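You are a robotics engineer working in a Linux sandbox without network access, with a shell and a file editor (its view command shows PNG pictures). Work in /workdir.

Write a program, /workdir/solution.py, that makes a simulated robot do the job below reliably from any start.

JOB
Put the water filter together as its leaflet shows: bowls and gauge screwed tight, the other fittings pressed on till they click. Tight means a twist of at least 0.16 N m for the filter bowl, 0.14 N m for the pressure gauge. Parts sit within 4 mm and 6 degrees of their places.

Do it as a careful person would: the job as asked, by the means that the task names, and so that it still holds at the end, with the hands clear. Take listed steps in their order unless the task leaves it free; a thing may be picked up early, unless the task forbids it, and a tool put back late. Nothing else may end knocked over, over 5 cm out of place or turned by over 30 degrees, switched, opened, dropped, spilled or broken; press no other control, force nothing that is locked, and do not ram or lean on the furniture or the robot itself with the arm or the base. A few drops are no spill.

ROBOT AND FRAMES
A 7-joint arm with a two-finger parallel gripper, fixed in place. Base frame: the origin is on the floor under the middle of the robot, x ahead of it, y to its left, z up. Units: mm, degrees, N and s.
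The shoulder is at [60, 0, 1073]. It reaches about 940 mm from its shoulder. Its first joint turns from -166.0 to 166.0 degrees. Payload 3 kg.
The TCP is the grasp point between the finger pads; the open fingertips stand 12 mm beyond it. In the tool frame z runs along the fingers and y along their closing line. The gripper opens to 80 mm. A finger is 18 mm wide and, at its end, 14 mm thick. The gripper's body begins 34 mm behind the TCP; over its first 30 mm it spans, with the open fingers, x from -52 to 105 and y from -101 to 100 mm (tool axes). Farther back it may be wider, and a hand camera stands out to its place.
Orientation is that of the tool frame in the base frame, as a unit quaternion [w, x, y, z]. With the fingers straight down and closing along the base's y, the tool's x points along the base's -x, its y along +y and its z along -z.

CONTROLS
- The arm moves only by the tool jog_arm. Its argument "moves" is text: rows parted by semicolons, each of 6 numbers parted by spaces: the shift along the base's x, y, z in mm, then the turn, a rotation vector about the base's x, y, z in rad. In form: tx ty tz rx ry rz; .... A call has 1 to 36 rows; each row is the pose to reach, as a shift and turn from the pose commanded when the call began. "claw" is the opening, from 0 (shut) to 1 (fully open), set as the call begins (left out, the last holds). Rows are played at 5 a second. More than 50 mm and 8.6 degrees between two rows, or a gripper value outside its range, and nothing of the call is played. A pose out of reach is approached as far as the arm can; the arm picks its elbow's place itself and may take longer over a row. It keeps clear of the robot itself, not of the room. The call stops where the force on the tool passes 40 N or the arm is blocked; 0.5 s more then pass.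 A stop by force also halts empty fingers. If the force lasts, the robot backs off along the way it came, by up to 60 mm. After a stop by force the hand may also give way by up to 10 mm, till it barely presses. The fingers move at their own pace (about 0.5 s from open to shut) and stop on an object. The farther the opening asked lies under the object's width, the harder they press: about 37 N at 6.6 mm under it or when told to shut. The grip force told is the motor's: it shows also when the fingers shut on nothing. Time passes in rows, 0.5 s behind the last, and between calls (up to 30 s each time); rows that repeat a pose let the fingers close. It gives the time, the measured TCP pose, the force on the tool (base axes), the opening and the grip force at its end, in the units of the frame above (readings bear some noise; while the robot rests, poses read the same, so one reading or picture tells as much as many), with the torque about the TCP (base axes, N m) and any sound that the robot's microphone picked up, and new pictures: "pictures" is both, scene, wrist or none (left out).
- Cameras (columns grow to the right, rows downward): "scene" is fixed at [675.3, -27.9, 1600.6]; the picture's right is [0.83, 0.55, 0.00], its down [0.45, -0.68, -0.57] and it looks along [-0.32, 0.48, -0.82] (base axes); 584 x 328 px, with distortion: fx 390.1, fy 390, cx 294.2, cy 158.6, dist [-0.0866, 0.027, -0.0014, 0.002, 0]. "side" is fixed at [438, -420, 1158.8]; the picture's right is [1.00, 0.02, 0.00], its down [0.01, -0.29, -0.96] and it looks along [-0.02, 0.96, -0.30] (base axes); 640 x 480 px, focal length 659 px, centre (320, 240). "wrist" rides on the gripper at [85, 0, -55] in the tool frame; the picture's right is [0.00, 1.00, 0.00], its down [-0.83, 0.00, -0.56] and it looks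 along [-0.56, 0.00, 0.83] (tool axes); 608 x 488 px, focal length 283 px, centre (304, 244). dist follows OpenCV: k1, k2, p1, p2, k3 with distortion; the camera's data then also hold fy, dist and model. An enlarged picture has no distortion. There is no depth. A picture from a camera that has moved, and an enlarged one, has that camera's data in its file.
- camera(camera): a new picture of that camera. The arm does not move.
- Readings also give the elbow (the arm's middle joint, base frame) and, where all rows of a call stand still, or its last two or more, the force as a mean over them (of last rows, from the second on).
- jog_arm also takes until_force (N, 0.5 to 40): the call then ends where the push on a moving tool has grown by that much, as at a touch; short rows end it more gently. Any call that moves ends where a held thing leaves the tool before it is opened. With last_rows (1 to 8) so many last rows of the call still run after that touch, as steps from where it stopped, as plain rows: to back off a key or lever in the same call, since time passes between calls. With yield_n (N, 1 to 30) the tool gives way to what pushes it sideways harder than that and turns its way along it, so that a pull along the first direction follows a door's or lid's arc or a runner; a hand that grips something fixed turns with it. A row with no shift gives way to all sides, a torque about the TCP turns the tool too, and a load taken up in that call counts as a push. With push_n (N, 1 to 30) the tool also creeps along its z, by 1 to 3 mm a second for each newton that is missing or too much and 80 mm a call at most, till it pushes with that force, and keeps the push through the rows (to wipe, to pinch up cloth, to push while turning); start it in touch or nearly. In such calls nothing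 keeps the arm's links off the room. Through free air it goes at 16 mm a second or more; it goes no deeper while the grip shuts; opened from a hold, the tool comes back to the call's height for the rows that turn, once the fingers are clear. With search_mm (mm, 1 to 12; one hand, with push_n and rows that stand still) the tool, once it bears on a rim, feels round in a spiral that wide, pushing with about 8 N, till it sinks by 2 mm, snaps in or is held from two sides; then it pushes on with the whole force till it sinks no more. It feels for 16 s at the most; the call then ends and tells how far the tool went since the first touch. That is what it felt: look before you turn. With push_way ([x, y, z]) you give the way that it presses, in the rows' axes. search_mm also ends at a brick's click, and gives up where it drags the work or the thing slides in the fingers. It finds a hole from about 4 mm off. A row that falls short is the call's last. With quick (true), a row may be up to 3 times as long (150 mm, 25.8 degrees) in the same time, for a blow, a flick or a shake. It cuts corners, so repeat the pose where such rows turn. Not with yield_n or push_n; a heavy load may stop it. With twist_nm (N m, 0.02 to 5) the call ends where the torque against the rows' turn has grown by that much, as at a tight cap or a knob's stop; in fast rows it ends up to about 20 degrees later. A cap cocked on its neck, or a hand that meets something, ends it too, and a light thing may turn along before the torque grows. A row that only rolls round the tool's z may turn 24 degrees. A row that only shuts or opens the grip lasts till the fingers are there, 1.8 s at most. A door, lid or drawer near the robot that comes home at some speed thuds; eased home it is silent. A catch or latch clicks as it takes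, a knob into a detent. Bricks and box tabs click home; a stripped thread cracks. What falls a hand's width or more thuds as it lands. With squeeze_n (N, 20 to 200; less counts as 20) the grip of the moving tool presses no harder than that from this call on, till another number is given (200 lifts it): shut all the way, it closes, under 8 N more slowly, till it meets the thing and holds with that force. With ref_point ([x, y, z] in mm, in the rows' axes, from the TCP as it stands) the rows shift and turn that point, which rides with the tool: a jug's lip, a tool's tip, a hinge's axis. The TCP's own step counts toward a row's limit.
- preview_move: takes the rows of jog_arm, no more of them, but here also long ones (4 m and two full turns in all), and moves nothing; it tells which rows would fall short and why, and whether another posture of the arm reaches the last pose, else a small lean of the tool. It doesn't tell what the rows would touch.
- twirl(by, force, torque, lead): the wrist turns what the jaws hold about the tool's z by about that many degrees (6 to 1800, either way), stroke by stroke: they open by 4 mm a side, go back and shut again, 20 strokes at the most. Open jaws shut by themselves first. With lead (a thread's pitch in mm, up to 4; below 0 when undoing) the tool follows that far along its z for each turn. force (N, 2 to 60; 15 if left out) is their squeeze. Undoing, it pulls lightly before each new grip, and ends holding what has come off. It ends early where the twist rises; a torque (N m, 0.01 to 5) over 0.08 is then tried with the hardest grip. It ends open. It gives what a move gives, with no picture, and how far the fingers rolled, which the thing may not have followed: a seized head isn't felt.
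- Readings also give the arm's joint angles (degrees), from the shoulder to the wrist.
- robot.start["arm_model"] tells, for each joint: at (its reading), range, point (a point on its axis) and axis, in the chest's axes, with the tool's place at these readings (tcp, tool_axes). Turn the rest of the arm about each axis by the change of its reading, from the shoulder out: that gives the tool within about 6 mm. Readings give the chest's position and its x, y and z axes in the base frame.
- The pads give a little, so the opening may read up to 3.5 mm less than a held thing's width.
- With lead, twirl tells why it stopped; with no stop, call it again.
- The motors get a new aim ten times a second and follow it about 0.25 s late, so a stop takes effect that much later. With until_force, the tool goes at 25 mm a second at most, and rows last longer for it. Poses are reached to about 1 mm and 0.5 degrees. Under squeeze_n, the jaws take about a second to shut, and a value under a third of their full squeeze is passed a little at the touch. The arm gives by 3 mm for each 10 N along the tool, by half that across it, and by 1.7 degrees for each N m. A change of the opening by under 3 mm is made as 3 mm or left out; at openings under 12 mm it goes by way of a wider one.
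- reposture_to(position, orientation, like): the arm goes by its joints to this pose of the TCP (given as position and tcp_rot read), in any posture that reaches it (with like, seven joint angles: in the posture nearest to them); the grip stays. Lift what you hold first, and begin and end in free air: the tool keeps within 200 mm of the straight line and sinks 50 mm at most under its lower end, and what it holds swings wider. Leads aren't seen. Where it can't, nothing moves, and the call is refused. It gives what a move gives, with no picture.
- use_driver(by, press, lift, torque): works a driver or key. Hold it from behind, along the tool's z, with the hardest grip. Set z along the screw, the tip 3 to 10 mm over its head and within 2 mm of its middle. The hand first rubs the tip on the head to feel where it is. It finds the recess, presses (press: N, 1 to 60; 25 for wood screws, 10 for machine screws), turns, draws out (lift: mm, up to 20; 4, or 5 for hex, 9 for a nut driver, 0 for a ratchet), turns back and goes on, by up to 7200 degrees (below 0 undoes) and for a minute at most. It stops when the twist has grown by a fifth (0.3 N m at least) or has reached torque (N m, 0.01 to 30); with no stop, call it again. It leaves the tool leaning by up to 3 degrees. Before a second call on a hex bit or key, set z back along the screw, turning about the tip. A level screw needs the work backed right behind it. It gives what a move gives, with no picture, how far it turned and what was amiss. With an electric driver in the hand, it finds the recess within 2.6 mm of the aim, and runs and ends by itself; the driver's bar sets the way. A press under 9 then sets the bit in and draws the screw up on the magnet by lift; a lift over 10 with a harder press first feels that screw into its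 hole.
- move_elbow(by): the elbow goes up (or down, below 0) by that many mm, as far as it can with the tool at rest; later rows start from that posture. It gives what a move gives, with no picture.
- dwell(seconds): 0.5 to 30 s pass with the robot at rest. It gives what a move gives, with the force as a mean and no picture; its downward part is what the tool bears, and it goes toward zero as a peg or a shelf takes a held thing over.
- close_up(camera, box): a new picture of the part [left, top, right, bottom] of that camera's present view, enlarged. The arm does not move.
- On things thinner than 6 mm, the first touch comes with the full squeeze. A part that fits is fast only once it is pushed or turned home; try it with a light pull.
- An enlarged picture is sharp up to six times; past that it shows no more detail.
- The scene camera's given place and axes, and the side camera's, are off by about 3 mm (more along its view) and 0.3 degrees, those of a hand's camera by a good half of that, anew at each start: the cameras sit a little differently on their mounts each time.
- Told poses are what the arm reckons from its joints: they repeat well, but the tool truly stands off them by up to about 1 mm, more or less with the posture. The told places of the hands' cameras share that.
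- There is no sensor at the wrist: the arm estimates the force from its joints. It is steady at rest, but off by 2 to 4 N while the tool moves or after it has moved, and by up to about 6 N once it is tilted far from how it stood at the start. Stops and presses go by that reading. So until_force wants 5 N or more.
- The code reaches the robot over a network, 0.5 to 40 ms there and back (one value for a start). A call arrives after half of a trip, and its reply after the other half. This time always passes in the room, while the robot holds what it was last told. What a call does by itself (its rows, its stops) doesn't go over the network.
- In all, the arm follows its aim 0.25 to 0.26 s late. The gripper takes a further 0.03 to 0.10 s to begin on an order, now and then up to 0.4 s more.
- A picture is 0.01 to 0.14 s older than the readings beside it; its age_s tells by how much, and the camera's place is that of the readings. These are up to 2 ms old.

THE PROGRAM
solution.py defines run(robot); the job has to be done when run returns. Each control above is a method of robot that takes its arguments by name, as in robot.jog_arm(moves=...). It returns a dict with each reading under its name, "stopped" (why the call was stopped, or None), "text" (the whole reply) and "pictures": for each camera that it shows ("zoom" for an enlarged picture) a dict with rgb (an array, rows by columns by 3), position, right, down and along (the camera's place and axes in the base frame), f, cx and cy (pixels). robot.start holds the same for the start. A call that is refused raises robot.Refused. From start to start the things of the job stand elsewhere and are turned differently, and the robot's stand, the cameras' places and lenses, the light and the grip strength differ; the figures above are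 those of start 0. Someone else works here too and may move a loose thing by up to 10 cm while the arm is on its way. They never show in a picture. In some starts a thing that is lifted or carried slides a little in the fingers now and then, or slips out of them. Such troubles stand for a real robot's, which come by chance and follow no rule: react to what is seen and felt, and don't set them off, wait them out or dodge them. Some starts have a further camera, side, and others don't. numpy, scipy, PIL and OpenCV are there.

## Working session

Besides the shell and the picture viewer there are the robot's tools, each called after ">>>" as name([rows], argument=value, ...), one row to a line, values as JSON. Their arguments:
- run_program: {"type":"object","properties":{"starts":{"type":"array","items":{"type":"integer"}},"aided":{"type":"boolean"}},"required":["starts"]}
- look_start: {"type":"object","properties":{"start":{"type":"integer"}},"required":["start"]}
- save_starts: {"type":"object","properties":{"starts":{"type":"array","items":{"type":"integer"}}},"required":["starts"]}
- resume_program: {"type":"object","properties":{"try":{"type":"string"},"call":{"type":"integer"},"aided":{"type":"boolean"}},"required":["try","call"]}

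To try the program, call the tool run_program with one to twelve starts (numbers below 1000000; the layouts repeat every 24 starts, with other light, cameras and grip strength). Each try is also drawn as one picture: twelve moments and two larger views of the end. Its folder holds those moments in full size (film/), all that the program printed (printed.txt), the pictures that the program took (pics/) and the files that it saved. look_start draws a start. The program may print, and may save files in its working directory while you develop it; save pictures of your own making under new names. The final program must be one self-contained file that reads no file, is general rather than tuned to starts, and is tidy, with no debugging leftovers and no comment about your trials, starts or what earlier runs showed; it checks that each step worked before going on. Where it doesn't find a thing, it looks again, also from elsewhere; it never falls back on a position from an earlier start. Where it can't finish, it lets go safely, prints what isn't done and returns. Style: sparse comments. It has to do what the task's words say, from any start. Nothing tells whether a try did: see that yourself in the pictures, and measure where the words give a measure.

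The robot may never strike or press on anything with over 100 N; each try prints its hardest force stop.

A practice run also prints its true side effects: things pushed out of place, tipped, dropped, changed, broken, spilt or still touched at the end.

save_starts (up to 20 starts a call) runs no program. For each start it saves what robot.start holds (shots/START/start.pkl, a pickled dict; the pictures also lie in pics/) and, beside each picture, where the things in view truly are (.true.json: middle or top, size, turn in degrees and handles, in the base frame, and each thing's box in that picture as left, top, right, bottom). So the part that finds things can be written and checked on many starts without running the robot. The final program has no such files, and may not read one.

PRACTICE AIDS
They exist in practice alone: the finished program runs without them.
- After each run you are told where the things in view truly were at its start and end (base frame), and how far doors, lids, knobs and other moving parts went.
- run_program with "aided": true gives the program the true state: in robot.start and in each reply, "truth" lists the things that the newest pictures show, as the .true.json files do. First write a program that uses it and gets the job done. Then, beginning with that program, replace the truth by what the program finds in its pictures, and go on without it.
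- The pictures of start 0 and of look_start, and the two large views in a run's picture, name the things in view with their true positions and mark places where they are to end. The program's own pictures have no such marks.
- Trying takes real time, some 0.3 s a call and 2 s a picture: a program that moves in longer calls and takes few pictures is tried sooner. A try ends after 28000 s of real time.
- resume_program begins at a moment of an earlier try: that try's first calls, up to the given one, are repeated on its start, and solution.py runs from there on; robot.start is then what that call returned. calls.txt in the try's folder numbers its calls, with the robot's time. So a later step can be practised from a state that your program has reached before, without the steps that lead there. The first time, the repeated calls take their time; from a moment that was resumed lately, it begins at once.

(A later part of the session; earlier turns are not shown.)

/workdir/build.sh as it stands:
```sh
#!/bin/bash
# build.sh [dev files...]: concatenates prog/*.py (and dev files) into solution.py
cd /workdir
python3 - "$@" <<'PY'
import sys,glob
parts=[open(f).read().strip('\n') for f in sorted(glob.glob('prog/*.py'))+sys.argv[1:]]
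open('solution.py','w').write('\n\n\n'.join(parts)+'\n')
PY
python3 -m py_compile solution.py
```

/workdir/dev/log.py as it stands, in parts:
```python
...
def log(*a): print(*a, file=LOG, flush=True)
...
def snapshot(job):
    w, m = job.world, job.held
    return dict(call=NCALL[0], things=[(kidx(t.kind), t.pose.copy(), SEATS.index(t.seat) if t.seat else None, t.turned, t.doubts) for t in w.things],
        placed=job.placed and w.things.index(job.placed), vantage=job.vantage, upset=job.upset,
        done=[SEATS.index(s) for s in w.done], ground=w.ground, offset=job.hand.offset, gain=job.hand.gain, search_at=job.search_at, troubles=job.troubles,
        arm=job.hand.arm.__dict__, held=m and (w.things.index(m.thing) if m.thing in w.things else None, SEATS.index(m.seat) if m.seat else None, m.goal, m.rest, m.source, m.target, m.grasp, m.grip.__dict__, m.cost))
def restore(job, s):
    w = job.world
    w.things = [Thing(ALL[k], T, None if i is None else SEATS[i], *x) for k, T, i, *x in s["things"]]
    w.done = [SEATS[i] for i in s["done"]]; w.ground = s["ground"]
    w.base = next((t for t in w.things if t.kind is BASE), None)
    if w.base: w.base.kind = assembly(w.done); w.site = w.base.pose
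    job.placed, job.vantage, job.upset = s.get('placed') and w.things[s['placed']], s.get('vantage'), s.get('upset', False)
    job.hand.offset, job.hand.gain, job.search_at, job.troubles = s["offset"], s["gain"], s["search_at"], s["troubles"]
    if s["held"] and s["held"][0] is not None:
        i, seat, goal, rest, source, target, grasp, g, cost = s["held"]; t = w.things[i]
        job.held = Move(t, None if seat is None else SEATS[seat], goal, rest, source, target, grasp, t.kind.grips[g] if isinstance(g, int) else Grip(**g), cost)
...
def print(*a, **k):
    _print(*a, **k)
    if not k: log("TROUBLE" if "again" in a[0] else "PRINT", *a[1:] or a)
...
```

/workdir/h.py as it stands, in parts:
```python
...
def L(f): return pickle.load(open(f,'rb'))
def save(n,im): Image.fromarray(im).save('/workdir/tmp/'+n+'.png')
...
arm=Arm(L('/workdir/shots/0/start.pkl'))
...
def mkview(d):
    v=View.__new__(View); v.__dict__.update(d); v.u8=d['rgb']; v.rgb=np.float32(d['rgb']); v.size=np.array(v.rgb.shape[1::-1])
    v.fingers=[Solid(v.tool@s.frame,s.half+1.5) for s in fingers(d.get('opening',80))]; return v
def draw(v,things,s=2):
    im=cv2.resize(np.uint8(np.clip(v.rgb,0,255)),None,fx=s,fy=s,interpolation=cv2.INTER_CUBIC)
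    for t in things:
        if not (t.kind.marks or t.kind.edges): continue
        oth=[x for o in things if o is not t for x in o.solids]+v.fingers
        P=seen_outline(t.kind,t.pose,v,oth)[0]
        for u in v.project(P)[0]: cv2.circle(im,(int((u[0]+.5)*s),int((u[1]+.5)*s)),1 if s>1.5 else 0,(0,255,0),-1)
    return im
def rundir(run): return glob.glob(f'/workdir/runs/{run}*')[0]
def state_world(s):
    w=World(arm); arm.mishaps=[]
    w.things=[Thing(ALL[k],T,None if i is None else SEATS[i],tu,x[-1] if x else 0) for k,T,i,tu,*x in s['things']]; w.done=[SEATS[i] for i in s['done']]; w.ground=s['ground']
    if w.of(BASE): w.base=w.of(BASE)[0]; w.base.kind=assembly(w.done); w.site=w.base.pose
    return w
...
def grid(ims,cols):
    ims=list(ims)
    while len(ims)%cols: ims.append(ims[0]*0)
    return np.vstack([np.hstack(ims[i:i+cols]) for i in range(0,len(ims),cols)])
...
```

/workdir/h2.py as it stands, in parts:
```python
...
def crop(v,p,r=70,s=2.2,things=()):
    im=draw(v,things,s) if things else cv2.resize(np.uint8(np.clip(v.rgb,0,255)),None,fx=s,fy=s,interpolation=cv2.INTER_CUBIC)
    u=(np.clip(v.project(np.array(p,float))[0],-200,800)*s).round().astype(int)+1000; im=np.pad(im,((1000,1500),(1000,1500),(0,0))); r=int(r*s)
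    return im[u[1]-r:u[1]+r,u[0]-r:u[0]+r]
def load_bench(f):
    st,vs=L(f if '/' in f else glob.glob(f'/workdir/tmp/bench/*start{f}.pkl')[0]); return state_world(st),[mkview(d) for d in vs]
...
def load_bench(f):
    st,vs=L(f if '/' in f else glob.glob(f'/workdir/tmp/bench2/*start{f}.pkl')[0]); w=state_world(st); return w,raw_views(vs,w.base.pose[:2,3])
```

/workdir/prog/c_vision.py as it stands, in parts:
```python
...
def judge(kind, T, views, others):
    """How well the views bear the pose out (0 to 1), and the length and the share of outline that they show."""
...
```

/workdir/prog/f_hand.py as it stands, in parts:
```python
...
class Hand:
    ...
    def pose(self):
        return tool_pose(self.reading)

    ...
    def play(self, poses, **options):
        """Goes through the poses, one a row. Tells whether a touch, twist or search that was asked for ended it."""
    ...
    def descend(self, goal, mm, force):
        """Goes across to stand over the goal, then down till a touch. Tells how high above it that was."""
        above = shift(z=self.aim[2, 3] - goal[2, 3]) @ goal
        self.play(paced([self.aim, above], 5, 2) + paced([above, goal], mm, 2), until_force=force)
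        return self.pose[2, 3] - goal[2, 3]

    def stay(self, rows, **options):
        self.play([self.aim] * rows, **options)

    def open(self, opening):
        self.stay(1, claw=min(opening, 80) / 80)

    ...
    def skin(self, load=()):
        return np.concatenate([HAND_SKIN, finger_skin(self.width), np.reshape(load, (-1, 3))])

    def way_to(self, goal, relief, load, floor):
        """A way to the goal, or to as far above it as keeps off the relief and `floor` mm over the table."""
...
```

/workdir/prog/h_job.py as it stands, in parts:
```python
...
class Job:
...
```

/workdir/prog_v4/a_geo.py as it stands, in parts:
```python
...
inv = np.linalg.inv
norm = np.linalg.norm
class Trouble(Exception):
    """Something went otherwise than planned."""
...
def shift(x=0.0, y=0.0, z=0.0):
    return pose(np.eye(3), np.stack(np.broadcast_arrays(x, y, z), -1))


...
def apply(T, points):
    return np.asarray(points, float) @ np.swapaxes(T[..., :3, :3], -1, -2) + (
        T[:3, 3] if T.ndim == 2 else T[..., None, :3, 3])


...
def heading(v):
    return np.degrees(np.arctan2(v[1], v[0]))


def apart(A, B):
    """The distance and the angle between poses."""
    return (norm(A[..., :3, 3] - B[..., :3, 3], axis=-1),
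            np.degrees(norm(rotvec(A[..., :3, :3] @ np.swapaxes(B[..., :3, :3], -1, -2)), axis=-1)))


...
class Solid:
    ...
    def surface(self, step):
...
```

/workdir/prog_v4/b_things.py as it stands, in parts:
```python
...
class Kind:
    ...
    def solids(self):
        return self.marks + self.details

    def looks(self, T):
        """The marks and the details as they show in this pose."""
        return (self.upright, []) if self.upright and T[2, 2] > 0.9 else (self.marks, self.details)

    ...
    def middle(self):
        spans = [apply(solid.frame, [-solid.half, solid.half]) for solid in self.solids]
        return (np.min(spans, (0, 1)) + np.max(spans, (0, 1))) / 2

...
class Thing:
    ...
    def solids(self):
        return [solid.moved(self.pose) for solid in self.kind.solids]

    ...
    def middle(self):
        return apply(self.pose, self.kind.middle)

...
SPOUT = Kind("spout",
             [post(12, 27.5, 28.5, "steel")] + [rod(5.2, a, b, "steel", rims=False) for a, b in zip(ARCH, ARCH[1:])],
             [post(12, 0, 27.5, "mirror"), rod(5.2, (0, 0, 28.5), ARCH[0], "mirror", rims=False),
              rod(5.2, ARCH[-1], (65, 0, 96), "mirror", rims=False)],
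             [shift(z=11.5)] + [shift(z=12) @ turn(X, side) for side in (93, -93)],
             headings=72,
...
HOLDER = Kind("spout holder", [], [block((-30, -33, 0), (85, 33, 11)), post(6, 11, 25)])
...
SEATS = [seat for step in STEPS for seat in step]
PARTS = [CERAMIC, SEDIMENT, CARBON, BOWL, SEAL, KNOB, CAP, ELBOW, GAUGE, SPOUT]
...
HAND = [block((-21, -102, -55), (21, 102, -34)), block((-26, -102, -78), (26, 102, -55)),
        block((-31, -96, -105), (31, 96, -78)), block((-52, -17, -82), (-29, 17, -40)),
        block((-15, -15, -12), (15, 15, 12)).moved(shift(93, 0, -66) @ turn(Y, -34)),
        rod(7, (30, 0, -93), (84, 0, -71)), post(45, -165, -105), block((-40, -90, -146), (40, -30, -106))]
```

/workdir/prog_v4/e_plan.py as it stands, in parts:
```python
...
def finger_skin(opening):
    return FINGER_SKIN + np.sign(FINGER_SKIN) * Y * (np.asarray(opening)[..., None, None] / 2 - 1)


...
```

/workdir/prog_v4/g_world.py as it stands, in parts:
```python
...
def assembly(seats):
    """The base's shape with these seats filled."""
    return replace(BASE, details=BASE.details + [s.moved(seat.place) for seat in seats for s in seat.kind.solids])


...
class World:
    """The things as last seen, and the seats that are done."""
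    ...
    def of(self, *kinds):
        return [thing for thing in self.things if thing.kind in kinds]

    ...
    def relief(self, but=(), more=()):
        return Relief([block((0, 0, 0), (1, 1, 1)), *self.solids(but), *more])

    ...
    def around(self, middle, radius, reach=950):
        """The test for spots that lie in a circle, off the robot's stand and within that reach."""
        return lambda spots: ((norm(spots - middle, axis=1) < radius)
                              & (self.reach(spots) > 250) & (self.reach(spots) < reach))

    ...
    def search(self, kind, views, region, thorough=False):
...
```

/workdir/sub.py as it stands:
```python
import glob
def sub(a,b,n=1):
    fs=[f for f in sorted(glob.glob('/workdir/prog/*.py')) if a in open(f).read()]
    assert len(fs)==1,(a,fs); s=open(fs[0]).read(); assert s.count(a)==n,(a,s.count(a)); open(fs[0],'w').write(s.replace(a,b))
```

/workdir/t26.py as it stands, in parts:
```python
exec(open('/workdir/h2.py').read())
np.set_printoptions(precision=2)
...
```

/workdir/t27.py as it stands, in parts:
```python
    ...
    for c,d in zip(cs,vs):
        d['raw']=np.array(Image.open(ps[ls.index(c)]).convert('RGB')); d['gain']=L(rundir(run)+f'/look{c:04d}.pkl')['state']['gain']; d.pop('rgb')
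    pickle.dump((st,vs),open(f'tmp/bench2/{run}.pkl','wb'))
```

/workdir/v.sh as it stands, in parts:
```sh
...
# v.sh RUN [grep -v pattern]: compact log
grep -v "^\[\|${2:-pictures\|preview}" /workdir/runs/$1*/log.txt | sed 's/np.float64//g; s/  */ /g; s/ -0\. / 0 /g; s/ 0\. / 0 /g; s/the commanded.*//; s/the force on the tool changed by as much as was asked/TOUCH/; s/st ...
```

```bash
cd /workdir && sed -n '83,96p;113,119p;393,406p;420,421p;430,457p' runs/039_start100/log.txt | grep -v "^\[" | sed 's/np.float64//g; s/  */ /g; s/the commanded.*//; s/ q\[[^]]*\]//' | tr -d "'," | cut -c1-170; cat > t30.py <<'E'
# truth track of things through a run: t30.py RUN name,name
exec(open('/workdir/h2.py').read())
last={}
for c in looks(sys.argv[1]):
    for t in L(rundir(sys.argv[1])+f'/look{c:04d}.pkl')['truth'] or []:
        if any(n in t['name'] for n in sys.argv[2].split(',')):
            s=(*t['centre'],t['yaw'],t['tilt'])
            if t['name'] not in last or np.abs(np.subtract(s,last[t['name']])).max()>3: print(c,t['name'],s); last[t['name']]=s
E
python3 t30.py 039_start100 spout
```

```text
take filter bowl at [447.8 675.6 758.5] -> table cost 8.5 lean 00 grip MAKESHIFT 69
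 #59 t137.7 n1 {claw: (0.99)} p[430.1 530.4 855.7] F[2.4 1.1 -0.1] Tz0.09 w79.6 g0 
 #61 t139.5 n6 {} p[424.2 686.7 821.8] F[-1.0 1.5 -0.1] Tz0.15 w79.6 g0 
 #62 t140.4 n2 {pictures: wrist} p[426.4 685.3 820.9] F[-0.7 -0.2 -0.2] Tz0.16 w79.6 g0 
 follow filter bowl True score 0.69 share 0.76 moved [-0.2 -0.7 -0. ] 0.5 err [-0.1 0.4 0.5] tilt 90.0/90 yaw -22.4/156.0
 #63 t143.6 n13 {until_force: 8} p[426.6 684.7 761.6] F[1.4 1.5 0.6] Tz0.09 w79.6 g0 
 #64 t145.2 n4 {claw: 0 squeeze_n: 60} p[426.6 684.7 761.5] F[1.5 1.3 0.8] Tz0.09 w55.6 g42 
deliver filter bowl table
 #66 t151.8 n30 {} p[186.9 639.5 828.2] F[0.6 1.4 -0.3] Tz0.13 w55.4 g41 
 #67 t153.9 n8 {until_force: 8} p[186.9 639.4 792.6] F[0.8 0.8 -0.1] Tz0.14 w55.4 g42 
 #68 t155.3 n11 {until_force: 6} p[186.4 638.9 787.8] F[1.7 0.7 0.2] Tz0.06 w55.4 g42 stopped in row 4: the force on the tool changed by as much as was asked; 
TROUBLE the filter bowl met something
deliver filter bowl table
 #85 t177.6 n2 {} p[261.2 464.1 1091.0] F[0.2 0.0 -1.1] Tz0.04 w55.4 g41 
 #86 t178.5 n2 {claw: 0.79} p[258.7 523.6 1046.7] F[-0.1 2.2 1.0] Tz0.01 w63.4 g0 heard: thud thud
 #87 t179.4 n2 {} p[258.5 523.9 1046.1] F[-0.2 1.9 0.1] Tz-0.01 w63.4 g0 
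 #88 t180.8 n2 {claw: 0} p[258.8 523.8 1046.2] F[0.2 2.5 -0.2] Tz0.01 w0.0 g29 
TROUBLE PROVOKED drop of filter bowl at row 2/11 z 316
take ceramic cartridge at [328.2 332.6 749. ] -> table cost 6.7 lean 77 grip MAKESHIFT 45
 #309 t643.3 n1 {claw: (0.68)} p[173.2 414.3 1103.2] F[-0.5 0.0 -1.0] Tz0.1 w54.6 g0 
 #311 t651.1 n36 {} p[283.6 389.0 880.4] F[0.1 -0.7 0.0] Tz0.19 w54.6 g0 
 #312 t653.4 n9 {} p[304.5 355.1 816.6] F[-0.8 0.3 0.4] Tz0.14 w54.6 g0 
 #313 t654.3 n2 {pictures: wrist} p[304.5 355.3 816.9] F[-0.8 0.1 0.4] Tz0.14 w54.6 g0 
 follow ceramic cartridge True score 0.95 share 1.00 moved [ 0. 0.3 -0. ] 0.1 err [ 0.1 -0.2 -0. ] tilt 90.0/90 yaw 135.9/46.0
 #314 t657.7 n14 {until_force: 8} p[304.4 355.3 752.3] F[-0.9 -0.9 0.2] Tz0.13 w54.6 g0 
 #315 t659.2 n4 {claw: 0 squeeze_n: 60} p[304.6 355.3 752.5] F[-1.6 -1.6 0.1] Tz0.11 w37.2 g42 
deliver ceramic cartridge table
 #317 t664.0 n21 {} p[277.3 407.0 792.2] F[0.4 1.1 -0.3] Tz0.07 w37.2 g42 heard: thud
 #318 t667.7 n15 {until_force: 6} p[276.5 406.5 752.2] F[0.4 -0.6 2.3] Tz0.11 w37.2 g42 stopped in row 15: the force on the tool changed by as much as was asked; 
 #319 t668.6 n1 {claw: (0.68)} p[276.5 406.5 752.2] F[0.4 -0.6 1.6] Tz0.12 w54.1 g0 
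 #320 t669.7 n3 {} p[277.1 406.3 812.1] F[1.5 0.3 0.8] Tz0.08 w54.1 g0 
 missing [] leaflets 1
deliver ceramic cartridge table
 #340 t736.6 n19 {} p[284.2 442.0 851.1] F[2.6 5.6 -2.1] Tz-0.27 w37.2 g42 
 #341 t740.5 n16 {until_force: 6} p[284.0 440.5 807.9] F[0.9 2.7 -0.2] Tz0.03 w37.2 g42 stopped in row 16: the force on the tool changed by as much as was asked; 
 #342 t741.5 n1 {claw: 0.6} p[284.0 440.5 807.9] F[0.9 2.7 -0.3] Tz0.04 w48.1 g0 
 #343 t742.6 n3 {} p[284.1 440.0 868.0] F[2.6 2.6 0.0] Tz-0.2 w48.1 g0 
survey
 #345 t748.6 n27 {} p[279.4 490.7 1096.9] F[1.0 0.7 -0.4] Tz-0.02 w48.1 g0 
 #346 t749.5 n2 {pictures: wrist} p[279.5 490.8 1096.8] F[1.0 1.2 -0.6] Tz-0.03 w48.1 g0 
 follow filter base True score 0.82 share 0.81 moved [ 0.1 0.2 -0. ] 0.1 
 #348 t752.3 n10 {} p[-35.7 584.0 1097.4] F[-0.9 1.7 -1.5] Tz-0.02 w48.1 g0 
 #349 t753.2 n2 {pictures: wrist} p[-35.5 583.7 1097.0] F[-0.8 1.8 -1.4] Tz0.0 w48.1 g0 
 #351 t756.4 n12 {} p[338.6 434.0 1098.2] F[1.7 1.8 1.3] Tz0.15 w48.1 g0 
 #352 t757.3 n2 {pictures: wrist} p[338.3 434.2 1098.3] F[1.8 1.7 1.4] Tz0.15 w48.1 g0 
 #354 t758.8 n4 {} p[292.2 376.9 1098.4] F[2.0 2.4 0.0] Tz0.06 w48.1 g0 
 #355 t759.7 n2 {pictures: wrist} p[292.4 377.1 1098.5] F[2.0 2.3 0.2] Tz0.07 w48.1 g0 
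 refind ceramic cartridge True doubts 1 moved [ 0.5 -0.8 -0. ] 0.0 
 missing [] leaflets 1
take spout at [553.5 635.7 801.5] -> table cost 5.0 lean 00 grip MAKESHIFT 27
 #356 t772.3 n1 {claw: (0.46)} p[292.4 377.1 1098.5] F[1.4 2.1 -0.1] Tz0.09 w37.2 g0 
 #358 t777.7 n24 {} p[529.0 619.6 937.4] F[1.2 1.8 1.5] Tz0.05 w37.2 g0 
 #359 t778.6 n2 {pictures: wrist} p[528.8 619.6 937.1] F[1.4 2.3 1.5] Tz0.05 w37.2 g0 
 #361 t782.0 n14 {} p[528.7 620.1 924.9] F[1.1 0.4 0.6] Tz0.18 w37.2 g0 
 #362 t782.9 n2 {pictures: wrist} p[528.9 620.2 925.3] F[1.0 0.4 0.6] Tz0.18 w37.2 g0 
 follow spout False score 0.17 share 1.34 moved [0. 0. 0.] 0.0 
TROUBLE the spout isnt where it was
6 filter spout (355.0, 303.0, 815.0, -47.0, 1)
6 spout holder (353.0, 306.0, 743.0, -47.0, 0)
146 filter spout (343.0, 283.0, 814.0, -35.0, 2)
146 spout holder (340.0, 287.0, 743.0, -31.0, 0)
197 filter spout (349.0, 248.0, 814.0, -2.0, 2)
197 spout holder (344.0, 247.0, 743.0, -5.0, 0)
323 filter spout (273.0, 181.0, 9.0, 130.0, 94)
```

```bash
cd /workdir && export OMP_NUM_THREADS=1; cat > t31.py <<'E'
exec(open('/workdir/h2.py').read())
last=None
for c in looks('039_start100'):
    if c>330: break
    d=L(rundir('039_start100')+f'/look{c:04d}.pkl'); w=state_world(d['state'])
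    s=[(t.middle.round().tolist(),round(heading(t.pose[:2,0]))) for t in w.of(SPOUT,HOLDER)]+[(t['centre'],t['yaw']) for t in d['truth'] or [] if 'holder' in t['name']]
    if s!=last and c>120: print(c,s)
    last=s
E
python3 t31.py | cut -c1-140 | awk 'NR<40'; sed -n '182,192p;211,224p' runs/039_start100/log.txt | grep -v "^\[" | sed 's/np.float64//g; s/  */ /g; s/the commanded.*//; s/ q\[[^]]*\]//' | tr -d "'," | cut -c1-150
```

```text
135 [([355.0, 304.0, 814.0], -47), ([354.0, 305.0, 742.0], -48), ([353.0, 306.0, 743.0], -47.0)]
146 [([355.0, 304.0, 814.0], -47), ([354.0, 305.0, 742.0], -48), ([340.0, 287.0, 743.0], -31.0)]
149 [([355.0, 304.0, 814.0], -47), ([354.0, 305.0, 742.0], -48)]
152 [([355.0, 304.0, 814.0], -47), ([354.0, 305.0, 742.0], -48), ([340.0, 287.0, 743.0], -31.0)]
159 [([343.0, 284.0, 814.0], -34), ([342.0, 285.0, 742.0], -34), ([340.0, 287.0, 743.0], -31.0)]
173 [([343.0, 284.0, 814.0], -34), ([342.0, 285.0, 742.0], -34), ([340.0, 286.0, 743.0], -30.0)]
176 [([343.0, 284.0, 814.0], -34), ([342.0, 285.0, 742.0], -34)]
179 [([343.0, 284.0, 814.0], -34), ([342.0, 285.0, 742.0], -34), ([340.0, 286.0, 743.0], -30.0)]
186 [([343.0, 284.0, 814.0], -35), ([342.0, 285.0, 742.0], -34), ([340.0, 286.0, 743.0], -30.0)]
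197 [([343.0, 284.0, 814.0], -35), ([342.0, 285.0, 742.0], -34), ([344.0, 247.0, 743.0], -5.0)]
200 [([343.0, 284.0, 814.0], -35), ([342.0, 285.0, 742.0], -34)]
203 [([343.0, 284.0, 814.0], -35), ([342.0, 285.0, 742.0], -34), ([344.0, 247.0, 743.0], -5.0)]
210 [([347.0, 246.0, 814.0], -4), ([345.0, 246.0, 742.0], -4), ([344.0, 247.0, 743.0], -5.0)]
224 [([347.0, 246.0, 814.0], -4), ([345.0, 246.0, 742.0], -4)]
227 [([347.0, 246.0, 814.0], -4), ([345.0, 246.0, 742.0], -4), ([344.0, 247.0, 743.0], -5.0)]
235 [([347.0, 247.0, 814.0], -2), ([345.0, 246.0, 742.0], -4), ([344.0, 247.0, 743.0], -5.0)]
248 [([347.0, 247.0, 814.0], -2), ([345.0, 246.0, 742.0], -4)]
251 [([347.0, 247.0, 814.0], -2), ([345.0, 246.0, 742.0], -4), ([344.0, 247.0, 743.0], -5.0)]
258 [([349.0, 248.0, 814.0], -3), ([345.0, 246.0, 742.0], -4), ([344.0, 247.0, 743.0], -5.0)]
272 [([349.0, 248.0, 814.0], -3), ([345.0, 246.0, 742.0], -4)]
281 [([349.0, 248.0, 814.0], -3), ([345.0, 246.0, 742.0], -4), ([344.0, 247.0, 743.0], -5.0)]
285 [([350.0, 244.0, 814.0], 0), ([345.0, 246.0, 742.0], -4), ([344.0, 247.0, 743.0], -5.0)]
302 [([350.0, 244.0, 814.0], 0), ([345.0, 246.0, 742.0], -4)]
305 [([350.0, 244.0, 814.0], 0), ([345.0, 246.0, 742.0], -4), ([344.0, 247.0, 743.0], -5.0)]
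313 [([349.0, 246.0, 814.0], 0), ([345.0, 246.0, 742.0], -4), ([344.0, 247.0, 743.0], -5.0)]
323 [([349.0, 246.0, 814.0], 0), ([345.0, 246.0, 742.0], -4)]
take ceramic cartridge at [343.8 412.1 749. ] -> table cost 8.5 lean 77 grip MAKESHIFT 51
 #132 t283.0 n1 {claw: (0.76)} p[372.1 590.1 930.4] F[1.9 1.3 0.0] Tz0.12 w61.1 g0 
 #134 t286.8 n16 {} p[315.9 430.1 816.2] F[2.2 1.4 -0.4] Tz0.27 w61.1 g0 
 #135 t287.7 n2 {pictures: wrist} p[315.9 430.0 816.1] F[2.2 1.3 -0.4] Tz0.27 w61.1 g0 
 follow ceramic cartridge True score 0.94 share 0.87 moved [-0.2 -0.2 -0. ] 0.1 err [-0.5 -0.1 -0. ] tilt 90.0/90 yaw 150.9/-119.0
 #136 t291.1 n14 {until_force: 8} p[316.0 429.5 751.9] F[0.7 -0.8 -1.0] Tz0.14 w61.1 g0 
 #137 t292.8 n4 {claw: 0 squeeze_n: 60} p[316.0 429.6 751.8] F[0.0 -0.6 0.3] Tz0.12 w37.2 g42 
deliver ceramic cartridge table
 #139 t295.8 n12 {} p[255.5 423.2 791.9] F[0.4 0.7 -0.6] Tz0.13 w37.2 g41 
 #140 t299.6 n15 {until_force: 6} p[255.9 423.4 751.6] F[-0.2 0.7 1.8] Tz0.1 w37.2 g42 stopped in row 15: the force on the tool changed by as much as 
take ceramic cartridge at [298.6 423. 749. ] -> seat cost 5.2 lean 3752 grip 0
 #156 t354.1 n1 {claw: 0.6} p[259.6 431.6 1099.9] F[0.7 2.4 -0.9] Tz0.16 w48.1 g0 
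 #158 t356.9 n10 {} p[264.9 423.7 824.4] F[1.6 2.4 -0.8] Tz0.11 w48.1 g0 
 #159 t357.8 n2 {pictures: wrist} p[264.9 423.6 824.5] F[1.7 2.2 -0.7] Tz0.11 w48.1 g0 
 follow ceramic cartridge True score 0.95 share 1.00 moved [ 0.1 0.8 -0. ] 0.2 err [-0.3 1. -0. ] tilt 90.0/90 yaw -1.6/-91.0
 #160 t361.6 n16 {until_force: 8} p[265.6 424.7 751.3] F[1.7 2.6 0.1] Tz-0.01 w48.1 g0 
 #161 t363.1 n4 {claw: 0 squeeze_n: 60} p[265.5 424.7 751.3] F[2.1 3.5 0.3] Tz-0.09 w37.4 g42 
deliver ceramic cartridge seat
 #163 t364.4 n4 {} p[300.3 435.7 801.7] F[1.1 2.6 -2.8] Tz0.01 w37.4 g42 
 #164 t365.4 n2 {claw: 0.57} p[344.5 442.6 836.5] F[0.7 3.4 -0.8] Tz-0.12 w45.5 g0 
 #165 t366.3 n2 {} p[344.3 442.6 836.2] F[0.7 3.8 -0.7] Tz-0.16 w45.5 g0 
 #166 t367.4 n2 {claw: 0} p[344.3 442.6 836.2] F[0.8 3.8 -0.6] Tz-0.15 w0.0 g33 
TROUBLE PROVOKED drop of ceramic cartridge at row 4/24 z 106
```

```bash
cd /workdir && export OMP_NUM_THREADS=1; head -c 600 runs/039_start100/calls.txt; sed -n '136,141p' runs/039_start100/calls.txt | cut -c1-300; cat > t32.py <<'E'
exec(open('/workdir/h2.py').read())
run='039_start100'; ims=[]
for c in (135,186,313):
    d=L(rundir(run)+f'/look{c:04d}.pkl'); w=state_world(d['state']); v=mkview(d['view']); T=shift(z=752-v.tool[2,3])@v.tool
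    sp=w.of(SPOUT)[0]; P=apply(inv(T)@sp.pose,skin(SPOUT.solids,3)); H=skin(HAND,4)
    D=norm(P[:,None]-H,axis=-1); i,j=np.unravel_index(D.argmin(),D.shape); print(c,'gap',D.min().round(1),'spout pt',P[i],'hand pt',H[j],'post foot',apply(inv(T)@sp.pose,[0,0,0]),'top',apply(inv(T)@sp.pose,[0,0,115]))
    ims.append(draw(v,w.things,1))
save('a',grid(ims,3))
E
rm -f tmp/a.png; python3 t32.py
```

```text
1 0.8 s jog_arm
2 1.7 s jog_arm
3 1.7 s close_up
4 1.7 s preview_move
5 8.9 s jog_arm
6 9.8 s jog_arm
7 12.2 s preview_move
8 14.7 s jog_arm
9 15.6 s jog_arm
10 15.7 s preview_move
11 18.6 s jog_arm
12 19.5 s jog_arm
13 19.5 s preview_move
14 21.6 s jog_arm
15 22.6 s jog_arm
16 53.5 s jog_arm
17 53.6 s preview_move
18 56.5 s jog_arm
19 58.0 s jog_arm
20 58.9 s jog_arm
21 62.1 s jog_arm
22 64.1 s jog_arm
23 64.1 s preview_move
24 68.1 s jog_arm
25 69.0 s jog_arm
26 72.0 s jog_arm
27 78.7 s jog_arm
28 79.6 s jog_arm
29 80.7 s jog_arm
30 81.6 s jog_arm
31 83.0 s jog_arm
32 83.1 s preview_move
33 136 291.1 s jog_arm
137 292.8 s jog_arm
138 292.9 s preview_move
139 295.8 s jog_arm
140 299.6 s jog_arm
141 300.5 s jog_arm
135 gap 37.8 spout pt [-86.3 -32.3 -86.2] hand pt [-52. -17. -82.] post foot [-101.4  -35.2   -2.3] top [ -87.   -35.1 -116.4]
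186 gap 5.9 spout pt [ 83.5 -20.9 -58.1] hand pt [ 83.2 -15.  -58.1] post foot [ 60.7 -26.5  27.1] top [ 90.6 -26.  -84. ]
313 gap 41.2 spout pt [-86.6 -38.7 -87.5] hand pt [-52. -17. -82.] post foot [-102.7  -41.7   -3.7] top [ -87.   -41.1 -117.6]
```

View /workdir/tmp/a.png

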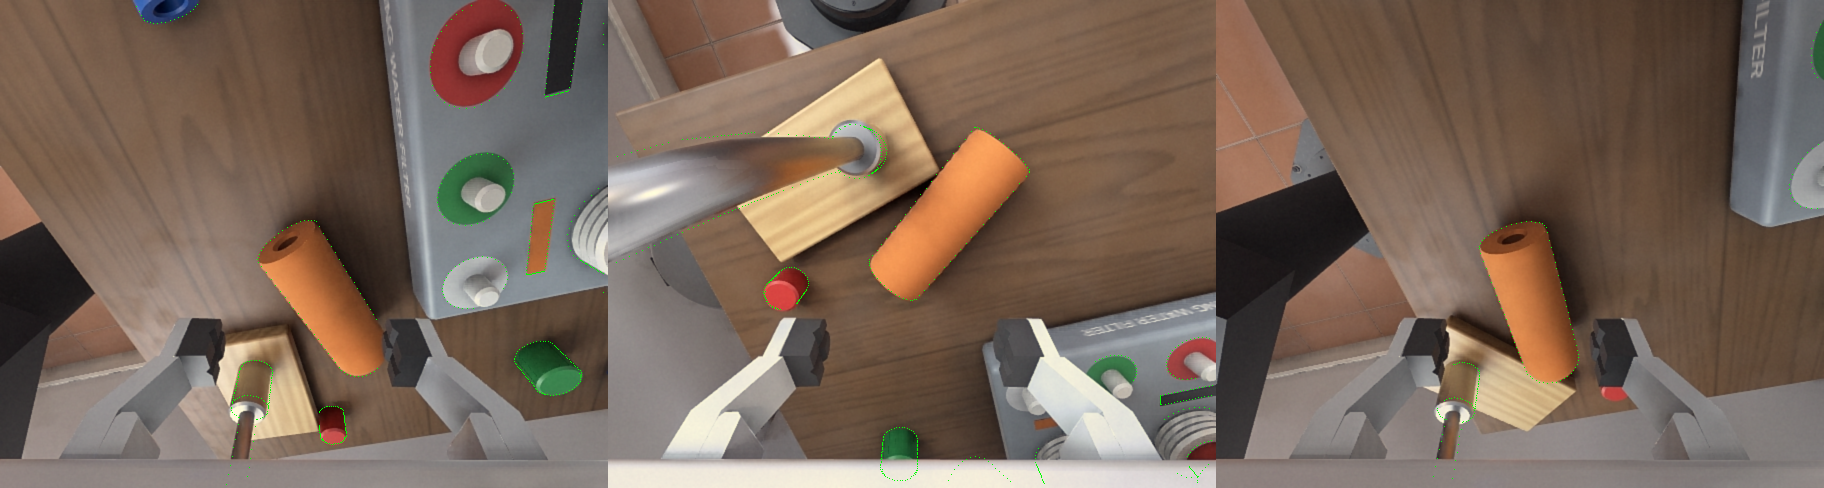

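```bash
cd /workdir && export OMP_NUM_THREADS=1; cat > t33.py <<'E'
exec(open('/workdir/h2.py').read())
run='039_start100'; S=L(rundir(run)+'/states.pkl'); log=open(rundir(run)+'/log.txt').read()
for c in map(int,sys.argv[1:]):
    s=[s for s in S if s['call']==c][0]; w=state_world(s); arm.__dict__.update(s['arm'])
    i,seat,goal,rest,source,target,grasp,g,cost=s['held']; t=w.things[i]
    line=re.search(rf'#{c} .*',log)[0]; q=eval(re.search(r' q(\[.*?\])',line)[1])
    h=Hand.__new__(Hand); h.arm=arm; h.aim=source@grasp; h.reading={'joint angles':q,'width':37}
    load=apply(inv(grasp),t.kind.skin); path=h.way_to(shift(z=30)@target@grasp,w.relief([t]),load,40)
    P=apply(w.of(SPOUT)[0].pose,skin(SPOUT.solids,4)); Hd=apply(w.of(HOLDER)[0].pose,skin(HOLDER.solids,5)); H=np.concatenate([skin(HAND,7),finger_skin(37)])
    for T in path:
        D=norm(apply(inv(T),P)[:,None]-H,axis=-1); a,b=np.unravel_index(D.argmin(),D.shape)
        print(T[:3,3].round(),round(heading(T[:2,0])),'gap',D.min().round(),apply(inv(T),P[a]).round(),'load-spout',norm(apply(T,load)[:,None]-P,axis=-1).min().round(),'load-holder',norm(apply(T,load)[:,None]-Hd,axis=-1).min().round())
E
python3 t33.py 137 315 2>&1 | head -40
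```

```text
[316. 430. 772.] 120 gap 38.0 [-86. -33. -85.] load-spout 49.0 load-holder 29.0
[316. 430. 791.] 120 gap 39.0 [-87. -33. -77.] load-spout 52.0 load-holder 43.0
[316. 430. 791.] 120 gap 39.0 [-87. -33. -77.] load-spout 52.0 load-holder 43.0
[306. 426. 792.] 127 gap 38.0 [-86. -34. -76.] load-spout 52.0 load-holder 42.0
[299. 426. 792.] 133 gap 42.0 [-87. -40. -75.] load-spout 57.0 load-holder 45.0
[292. 427. 792.] 140 gap 46.0 [-87. -47. -75.] load-spout 63.0 load-holder 48.0
[285. 426. 792.] 147 gap 49.0 [-85. -60. -89.] load-spout 68.0 load-holder 52.0
[279. 426. 792.] 153 gap 47.0 [-83. -67. -89.] load-spout 74.0 load-holder 57.0
[273. 426. 792.] 160 gap 44.0 [-82. -76. -91.] load-spout 80.0 load-holder 63.0
[267. 425. 792.] 167 gap 41.0 [-78. -84. -91.] load-spout 85.0 load-holder 69.0
[261. 424. 792.] 173 gap 37.0 [-73. -92. -91.] load-spout 90.0 load-holder 75.0
[256. 423. 792.] -180 gap 33.0 [-67. -99. -90.] load-spout 94.0 load-holder 81.0
[305. 355. 772.] 120 gap 42.0 [-88. -38. -85.] load-spout 38.0 load-holder 18.0
[305. 355. 792.] 120 gap 42.0 [-87. -38. -87.] load-spout 41.0 load-holder 34.0
[305. 355. 792.] 120 gap 42.0 [-87. -38. -87.] load-spout 41.0 load-holder 34.0
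[304. 361. 792.] 127 gap 49.0 [-90. -49. -87.] load-spout 54.0 load-holder 42.0
[302. 365. 792.] 133 gap 48.0 [-86. -64. -93.] load-spout 65.0 load-holder 49.0
[300. 369. 793.] 140 gap 44.0 [-82. -76. -92.] load-spout 75.0 load-holder 58.0
[298. 372. 793.] 147 gap 39.0 [-77. -90. -92.] load-spout 85.0 load-holder 68.0
[296. 376. 793.] 153 gap 34.0 [-69. -99. -90.] load-spout 94.0 load-holder 78.0
[294. 379. 793.] 160 gap 31.0 [ -58. -112.  -78.] load-spout 102.0 load-holder 89.0
[292. 382. 793.] 167 gap 29.0 [ -47. -121.  -73.] load-spout 108.0 load-holder 91.0
[290. 385. 793.] 173 gap 28.0 [ -36. -128.  -71.] load-spout 113.0 load-holder 93.0
[289. 388. 793.] -180 gap 33.0 [ -28. -135.  -79.] load-spout 116.0 load-holder 94.0
[287. 390. 793.] -173 gap 39.0 [  -9. -141.  -68.] load-spout 117.0 load-holder 95.0
[285. 393. 793.] -167 gap 43.0 [   7. -145.  -66.] load-spout 118.0 load-holder 97.0
[284. 395. 793.] -160 gap 45.0 [  23. -147.  -56.] load-spout 120.0 load-holder 99.0
[282. 397. 793.] -153 gap 46.0 [  39. -146.  -54.] load-spout 122.0 load-holder 100.0
[281. 400. 793.] -147 gap 52.0 [  54. -146.  -52.] load-spout 124.0 load-holder 102.0
[280. 402. 793.] -140 gap 60.0 [  71. -142.  -49.] load-spout 126.0 load-holder 105.0
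[279. 403. 792.] -133 gap 70.0 [  79. -148.  -78.] load-spout 128.0 load-holder 107.0
[278. 405. 792.] -127 gap 80.0 [  96. -144.  -76.] load-spout 131.0 load-holder 109.0
[277. 407. 792.] -120 gap 91.0 [ 108. -143.  -74.] load-spout 134.0 load-holder 112.0
```

```bash
cd /workdir && export OMP_NUM_THREADS=1; cat resume.py; python3 - <<'E'
exec(open('/workdir/h2.py').read())
S=L(rundir('039_start100')+'/states.pkl'); print([k for k,s in enumerate(S) if s['call']==137])
E
sed -i 's/gain=job.hand.gain,/gain=job.hand.gains,/; s/job.hand.offset, job.hand.gain, job.search_at, job.troubles = s\["offset"\], s\["gain"\]/job.hand.offset, job.hand.gains, job.search_at, job.troubles = s["offset"], np.reshape(s["gain"], (-1, int((np.size(s["gain"]) \/ 3) ** 0.5), 3))/' dev/log.py; grep -n "gain" dev/log.py | cut -c1-200; cat tmp/bench.out
```

```text
# resume.py RUN K [python statements editing s]: writes dev/_resume.py for state K of that run; prints the call number
exec(open('/workdir/h.py').read())
w,s=load_state(sys.argv[1],int(sys.argv[2]))
if len(sys.argv)>3: exec(sys.argv[3])
open('/workdir/dev/_resume.py','w').write('RESUME = '+repr(pickle.dumps(s))+'\n'); print('call',s['call'])
[24]
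11:        done=[SEATS.index(s) for s in w.done], ground=w.ground, offset=job.hand.offset, gain=job.hand.gains, search_at=job.search_at, troubles=job.troubles,
20:    job.hand.offset, job.hand.gains, job.search_at, job.troubles = s["offset"], np.reshape(s["gain"], (-1, int((np.size(s["gain"]) / 3) ** 0.5), 3)), s["search_at"], s["troubles"]
69:    if not k: log("TROUBLE" if "again" in a[0] else "PRINT", *a[1:] or a)
```

```bash
cd /workdir && export OMP_NUM_THREADS=1; sed -i "s/^if len(sys.argv)>3: exec/s['gain']=np.float16(s['gain'])\nif len(sys.argv)>3: exec/" resume.py; python3 resume.py 039_start100 24; cat > dev/x.py <<'E'
def run(robot):
    job = Job(robot); hand = job.hand; m = job.held
    def tell(tag):
        hand.stay(1, pictures="scene"); log("STEP", tag, hand.pose[:3,3], round(heading(hand.pose[:2,0])), hand.reading["ft_force"], [(t["centre"], t["yaw"], t["tilt"]) for t in hand.reading["truth"] if "spout" in t["name"]])
    tell("start")
    goal = shift(z=30) @ m.target @ m.grasp
    path = hand.way_to(goal, job.world.relief([m.thing]), apply(inv(m.grasp), m.thing.kind.skin), 40)
    for k, T in enumerate(path):
        hand.play([T]); tell(k)
    for k in range(3):
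        hand.play([shift(z=-10) @ hand.aim]); tell("down")
E
./build.sh dev/log.py dev/_resume.py dev/x.py
```

```text
call 137
```

>>> resume_program(try="039_start100", call=137, aided=true)

```text
start 100: the program ran to its end; ended at 315 s after 31 calls; force stops 0; side effects: wf ceramic is still touched; picture: runs/043_start100/film.png
truly, at the start (base frame, mm): filter base middle [354.0, 573.0, 770.0], turned -45.0 degrees; cartridge seal middle [336.0, 762.0, 736.0], turned 57.0 degrees; sediment cartridge middle [72.0, 584.0, 777.0], turned 58.0 degrees; cartridge seal middle [39.0, 669.0, 736.0], turned -52.0 degrees; carbon cartridge middle [159.0, 775.0, 777.0], turned 80.0 degrees; cartridge seal middle [186.0, 638.0, 736.0], turned 128.0 degrees; ceramic cartridge middle [293.0, 449.0, 777.0], turned -138.0 degrees; filter bowl middle [535.0, 561.0, 758.0], turned -110.0 degrees; filter bowl middle [448.0, 675.0, 758.0], turned 156.0 degrees; filter bowl middle [636.0, 480.0, 758.0], turned 9.0 degrees; inlet elbow middle [206.0, 516.0, 740.0], turned -129.0 degrees; pressure gauge middle [142.0, 699.0, 744.0], turned 3.0 degrees; drain cap middle [385.0, 373.0, 740.0], turned 161.0 degrees; tap knob middle [519.0, 436.0, 742.0], turned -44.0 degrees; filter spout middle [355.0, 303.0, 815.0], turned -47.0 degrees; spout holder middle [353.0, 306.0, 743.0], turned -47.0 degrees
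truly, at the end (base frame, mm): filter base middle [354.0, 572.0, 770.0], turned -45.0 degrees; cartridge seal middle [432.0, 530.0, 784.0], turned -47.0 degrees; sediment cartridge middle [312.0, 650.0, 837.0], turned -77.0 degrees; cartridge seal middle [372.0, 590.0, 784.0], turned -37.0 degrees; carbon cartridge middle [371.0, 590.0, 837.0], turned 80.0 degrees; cartridge seal middle [312.0, 651.0, 784.0], turned 38.0 degrees; ceramic cartridge middle [298.0, 423.0, 759.0], turned -90.0 degrees; filter bowl middle [535.0, 561.0, 758.0], turned -110.0 degrees; filter bowl middle [150.0, 661.0, 758.0], turned 109.0 degrees; filter bowl middle [636.0, 480.0, 758.0], turned 9.0 degrees; inlet elbow middle [206.0, 516.0, 740.0], turned -129.0 degrees; pressure gauge middle [138.0, 707.0, 744.0], turned 0.0 degrees; drain cap middle [422.0, 295.0, 740.0], turned 154.0 degrees; tap knob middle [519.0, 436.0, 742.0], turned -44.0 degrees; filter spout middle [343.0, 283.0, 814.0], turned -35.0 degrees; spout holder middle [340.0, 287.0, 743.0], turned -31.0 degrees
```

```bash
cd /workdir && grep STEP runs/043_start100/log.txt | cut -c1-200; ls runs/043_start100/pics | head -40 | tr '\n' ' '
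```

```text
STEP start [315.9 429.7 751.8] 120 [0.1, -0.6, 0.3] [([343.0, 283.0, 814.0], -35.0, 2), ([340.0, 287.0, 743.0], -31.0, 0)]
STEP 0 [315.9 429.2 772.4] 120 [0.4, -0.3, -0.8] [([343.0, 283.0, 814.0], -35.0, 2), ([340.0, 287.0, 743.0], -31.0, 0)]
STEP 1 [315.5 429.4 792.3] 120 [0.8, 0.6, -0.7] [([343.0, 283.0, 814.0], -35.0, 2), ([340.0, 287.0, 743.0], -31.0, 0)]
STEP 2 [315.5 429.4 792.3] 120 [0.8, 0.7, -0.7] [([343.0, 283.0, 814.0], -35.0, 2), ([340.0, 287.0, 743.0], -31.0, 0)]
STEP 3 [308.1 428.7 792.3] 127 [0.2, 0.5, 0.4] [([343.0, 283.0, 814.0], -35.0, 2), ([340.0, 287.0, 743.0], -31.0, 0)]
STEP 4 [300.2 428.5 792.1] 133 [-0.5, 1.9, -1.0] [([343.0, 283.0, 814.0], -35.0, 2), ([340.0, 287.0, 743.0], -31.0, 0)]
STEP 5 [293.2 428.  793.3] 140 [0.0, 1.5, -0.1] [([343.0, 283.0, 814.0], -35.0, 2), ([340.0, 287.0, 743.0], -31.0, 0)]
STEP 6 [286.9 428.4 791.5] 146 [0.1, 1.4, -1.4] [([343.0, 283.0, 814.0], -35.0, 2), ([340.0, 287.0, 743.0], -31.0, 0)]
STEP 7 [280.1 427.6 791.5] 153 [2.4, 0.6, -2.4] [([343.0, 283.0, 814.0], -35.0, 2), ([340.0, 287.0, 743.0], -31.0, 0)]
STEP 8 [273.5 427.4 791.5] 160 [0.3, -0.1, -1.1] [([343.0, 283.0, 814.0], -35.0, 2), ([340.0, 287.0, 743.0], -31.0, 0)]
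STEP 9 [267.9 425.8 791.8] 166 [0.7, 1.0, -0.4] [([343.0, 283.0, 814.0], -35.0, 2), ([340.0, 287.0, 743.0], -31.0, 0)]
STEP 10 [262.1 425.1 791.5] 173 [0.0, -0.3, 0.6] [([343.0, 283.0, 814.0], -35.0, 2), ([340.0, 287.0, 743.0], -31.0, 0)]
STEP 11 [255.5 423.6 792.2] 180 [-0.5, 1.4, -0.6] [([343.0, 283.0, 814.0], -35.0, 2), ([340.0, 287.0, 743.0], -31.0, 0)]
STEP down [255.4 423.6 782.2] 180 [0.9, 0.8, -0.1] [([343.0, 283.0, 814.0], -35.0, 2), ([340.0, 287.0, 743.0], -31.0, 0)]
STEP down [255.4 423.7 772.2] 180 [0.1, 0.5, 1.1] [([343.0, 283.0, 814.0], -35.0, 2), ([340.0, 287.0, 743.0], -31.0, 0)]
STEP down [255.2 423.5 762. ] 180 [1.2, 0.8, 0.5] [([343.0, 283.0, 814.0], -35.0, 2), ([340.0, 287.0, 743.0], -31.0, 0)]
166_scene.json 166_scene.png 168_scene.json 168_scene.png 170_scene.json 170_scene.png 172_scene.json 172_scene.png 174_scene.json 174_scene.png 176_scene.json 176_scene.png 178_scene.json 178_scene.png 180_scene.json 180_scene.png 182_scene.json 182_scene.png 184_scene.json 184_scene.png 186_scene.json 186_scene.png 188_scene.json 188_scene.png 190_scene.json 190_scene.png 192_scene.json 192_scene.png 194_scene.json 194_scene.png 196_scene.json 196_scene.png 
```

```bash
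cd /workdir && export OMP_NUM_THREADS=1; python3 - <<'E'
from sub import sub
sub('''        points = np.concatenate([s.surface(15) for s in self.solids([thing]) + Thing(assembly(SEATS), self.site).solids])
''','''        solids = self.solids([thing]) + Thing(assembly(SEATS), self.site).solids
        points = np.vstack([solid.surface(15) for solid in solids] + self.snags)
''')
sub('''        self.arm, self.things, self.done = arm, [], []
''','''        self.arm, self.things, self.done, self.snags = arm, [], [], []
''')
sub('''            if hand.descend(shift(z=height) @ tool, 5, 8) > 5:
                raise Trouble(f"the {thing.kind.name} met something")
''','''            self.feel_down(shift(z=height) @ tool, 5, 8, 5)
''')
sub('''            if hand.descend(shift(z=-3) @ tool, 3, 6) > 20:
                raise Trouble(f"the {thing.kind.name} met something")
''','''            self.feel_down(shift(z=-3) @ tool, 3, 6, 20)
''')
sub('''        if hand.pose[2, 3] > above[2, 3] + 20 and hand.descend(above, 5, 10) > 5:
            raise Trouble("something is in the hand's way")
''','''        if hand.pose[2, 3] > above[2, 3] + 20:
            self.feel_down(above, 5, 10, 5)
''')
sub('''    def hover(self, thing, tool, opening):
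''','''    def feel_down(self, goal, mm, force, leeway):
        if self.hand.descend(goal, mm, force) > leeway:
            self.world.snags.append(self.hand.pose[:3, 3])
            raise Trouble("something is in the way")

    def hover(self, thing, tool, opening):
''')
E
sleep 420; cat tmp/bench.out
```

```text
BOWL 7.8s miss ['76'] | true 79:0.53 76:0.58 58:0.58 90:0.59 med 0.68 | false 76:0.32 100:0.32 52:0.29 58:0.22 med 0.00
ELBOW 7.6s miss ['49', '57', '70', '234'] | true 57:0.49 70:0.58 80:0.66 222:0.70 med 0.92 | false 60:0.01 93:0.00 84:0.00 49:0.00 med 0.00
```

```bash
cd /workdir && export OMP_NUM_THREADS=1; cat > t34.py <<'E'
# t34.py START KIND: true and found, drawn
exec(open('/workdir/h2.py').read())
ims=[]
for a in sys.argv[1:]:
    n,name,*r=a.split(':'); k=globals()[name]; w,views=load_bench(n); true=w.of(k); later=w.of(*PARTS[PARTS.index(k):],HOLDER)
    w2=World(arm); w2.things=[t for t in w.things if t not in later]; w2.search(k,views,w.around(w.base.pose[:2,3],520)); found=w2.of(k)
    for tag,ts in (('true',true),('found',found)):
        for t in ts:
            sc=judge(k,t.pose,views,w2.solids(found)); print(n,tag,t.middle,t.pose[:3,2],np.round(sc,2))
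            other=found if tag=='true' else true
            if not any(apart(t.pose,o.pose)[0]<5 and t.pose[:3,2]@o.pose[:3,2]>.9 for o in other): ims+=[crop(v,t.middle,int(r[0]) if r else 30,100/(int(r[0]) if r else 30)*1.5,[t])[:300,:300] for v in views]
save('a',grid(ims,4))
E
rm -f tmp/a.png; python3 t34.py 234:ELBOW 76:BOWL:75
```

```text
234 true [217.7 555.9 740. ] [ 0.8 -0.6 -0. ] [  0.8 385.2   1.9]
234 found [222.1 556.6 746. ] [-0.  0.  1.] [  0.7 452.8   2.2]
76 true [534.2 562.6 758.5] [-0.3 -0.9 -0. ] [   0.9 1732.8    3.4]
76 true [447.  677.3 758.5] [-0.9  0.4 -0. ] [   0.9 1741.4    3.5]
76 true [634.9 481.8 758.5] [1.  0.1 0. ] [   0.6 1315.4    2.6]
76 found [447.  677.3 758.5] [-0.9  0.4 -0. ] [   0.9 1741.4    3.5]
76 found [533.  562.9 758.5] [-0.3 -0.9 -0. ] [   0.9 1722.3    3.4]
```

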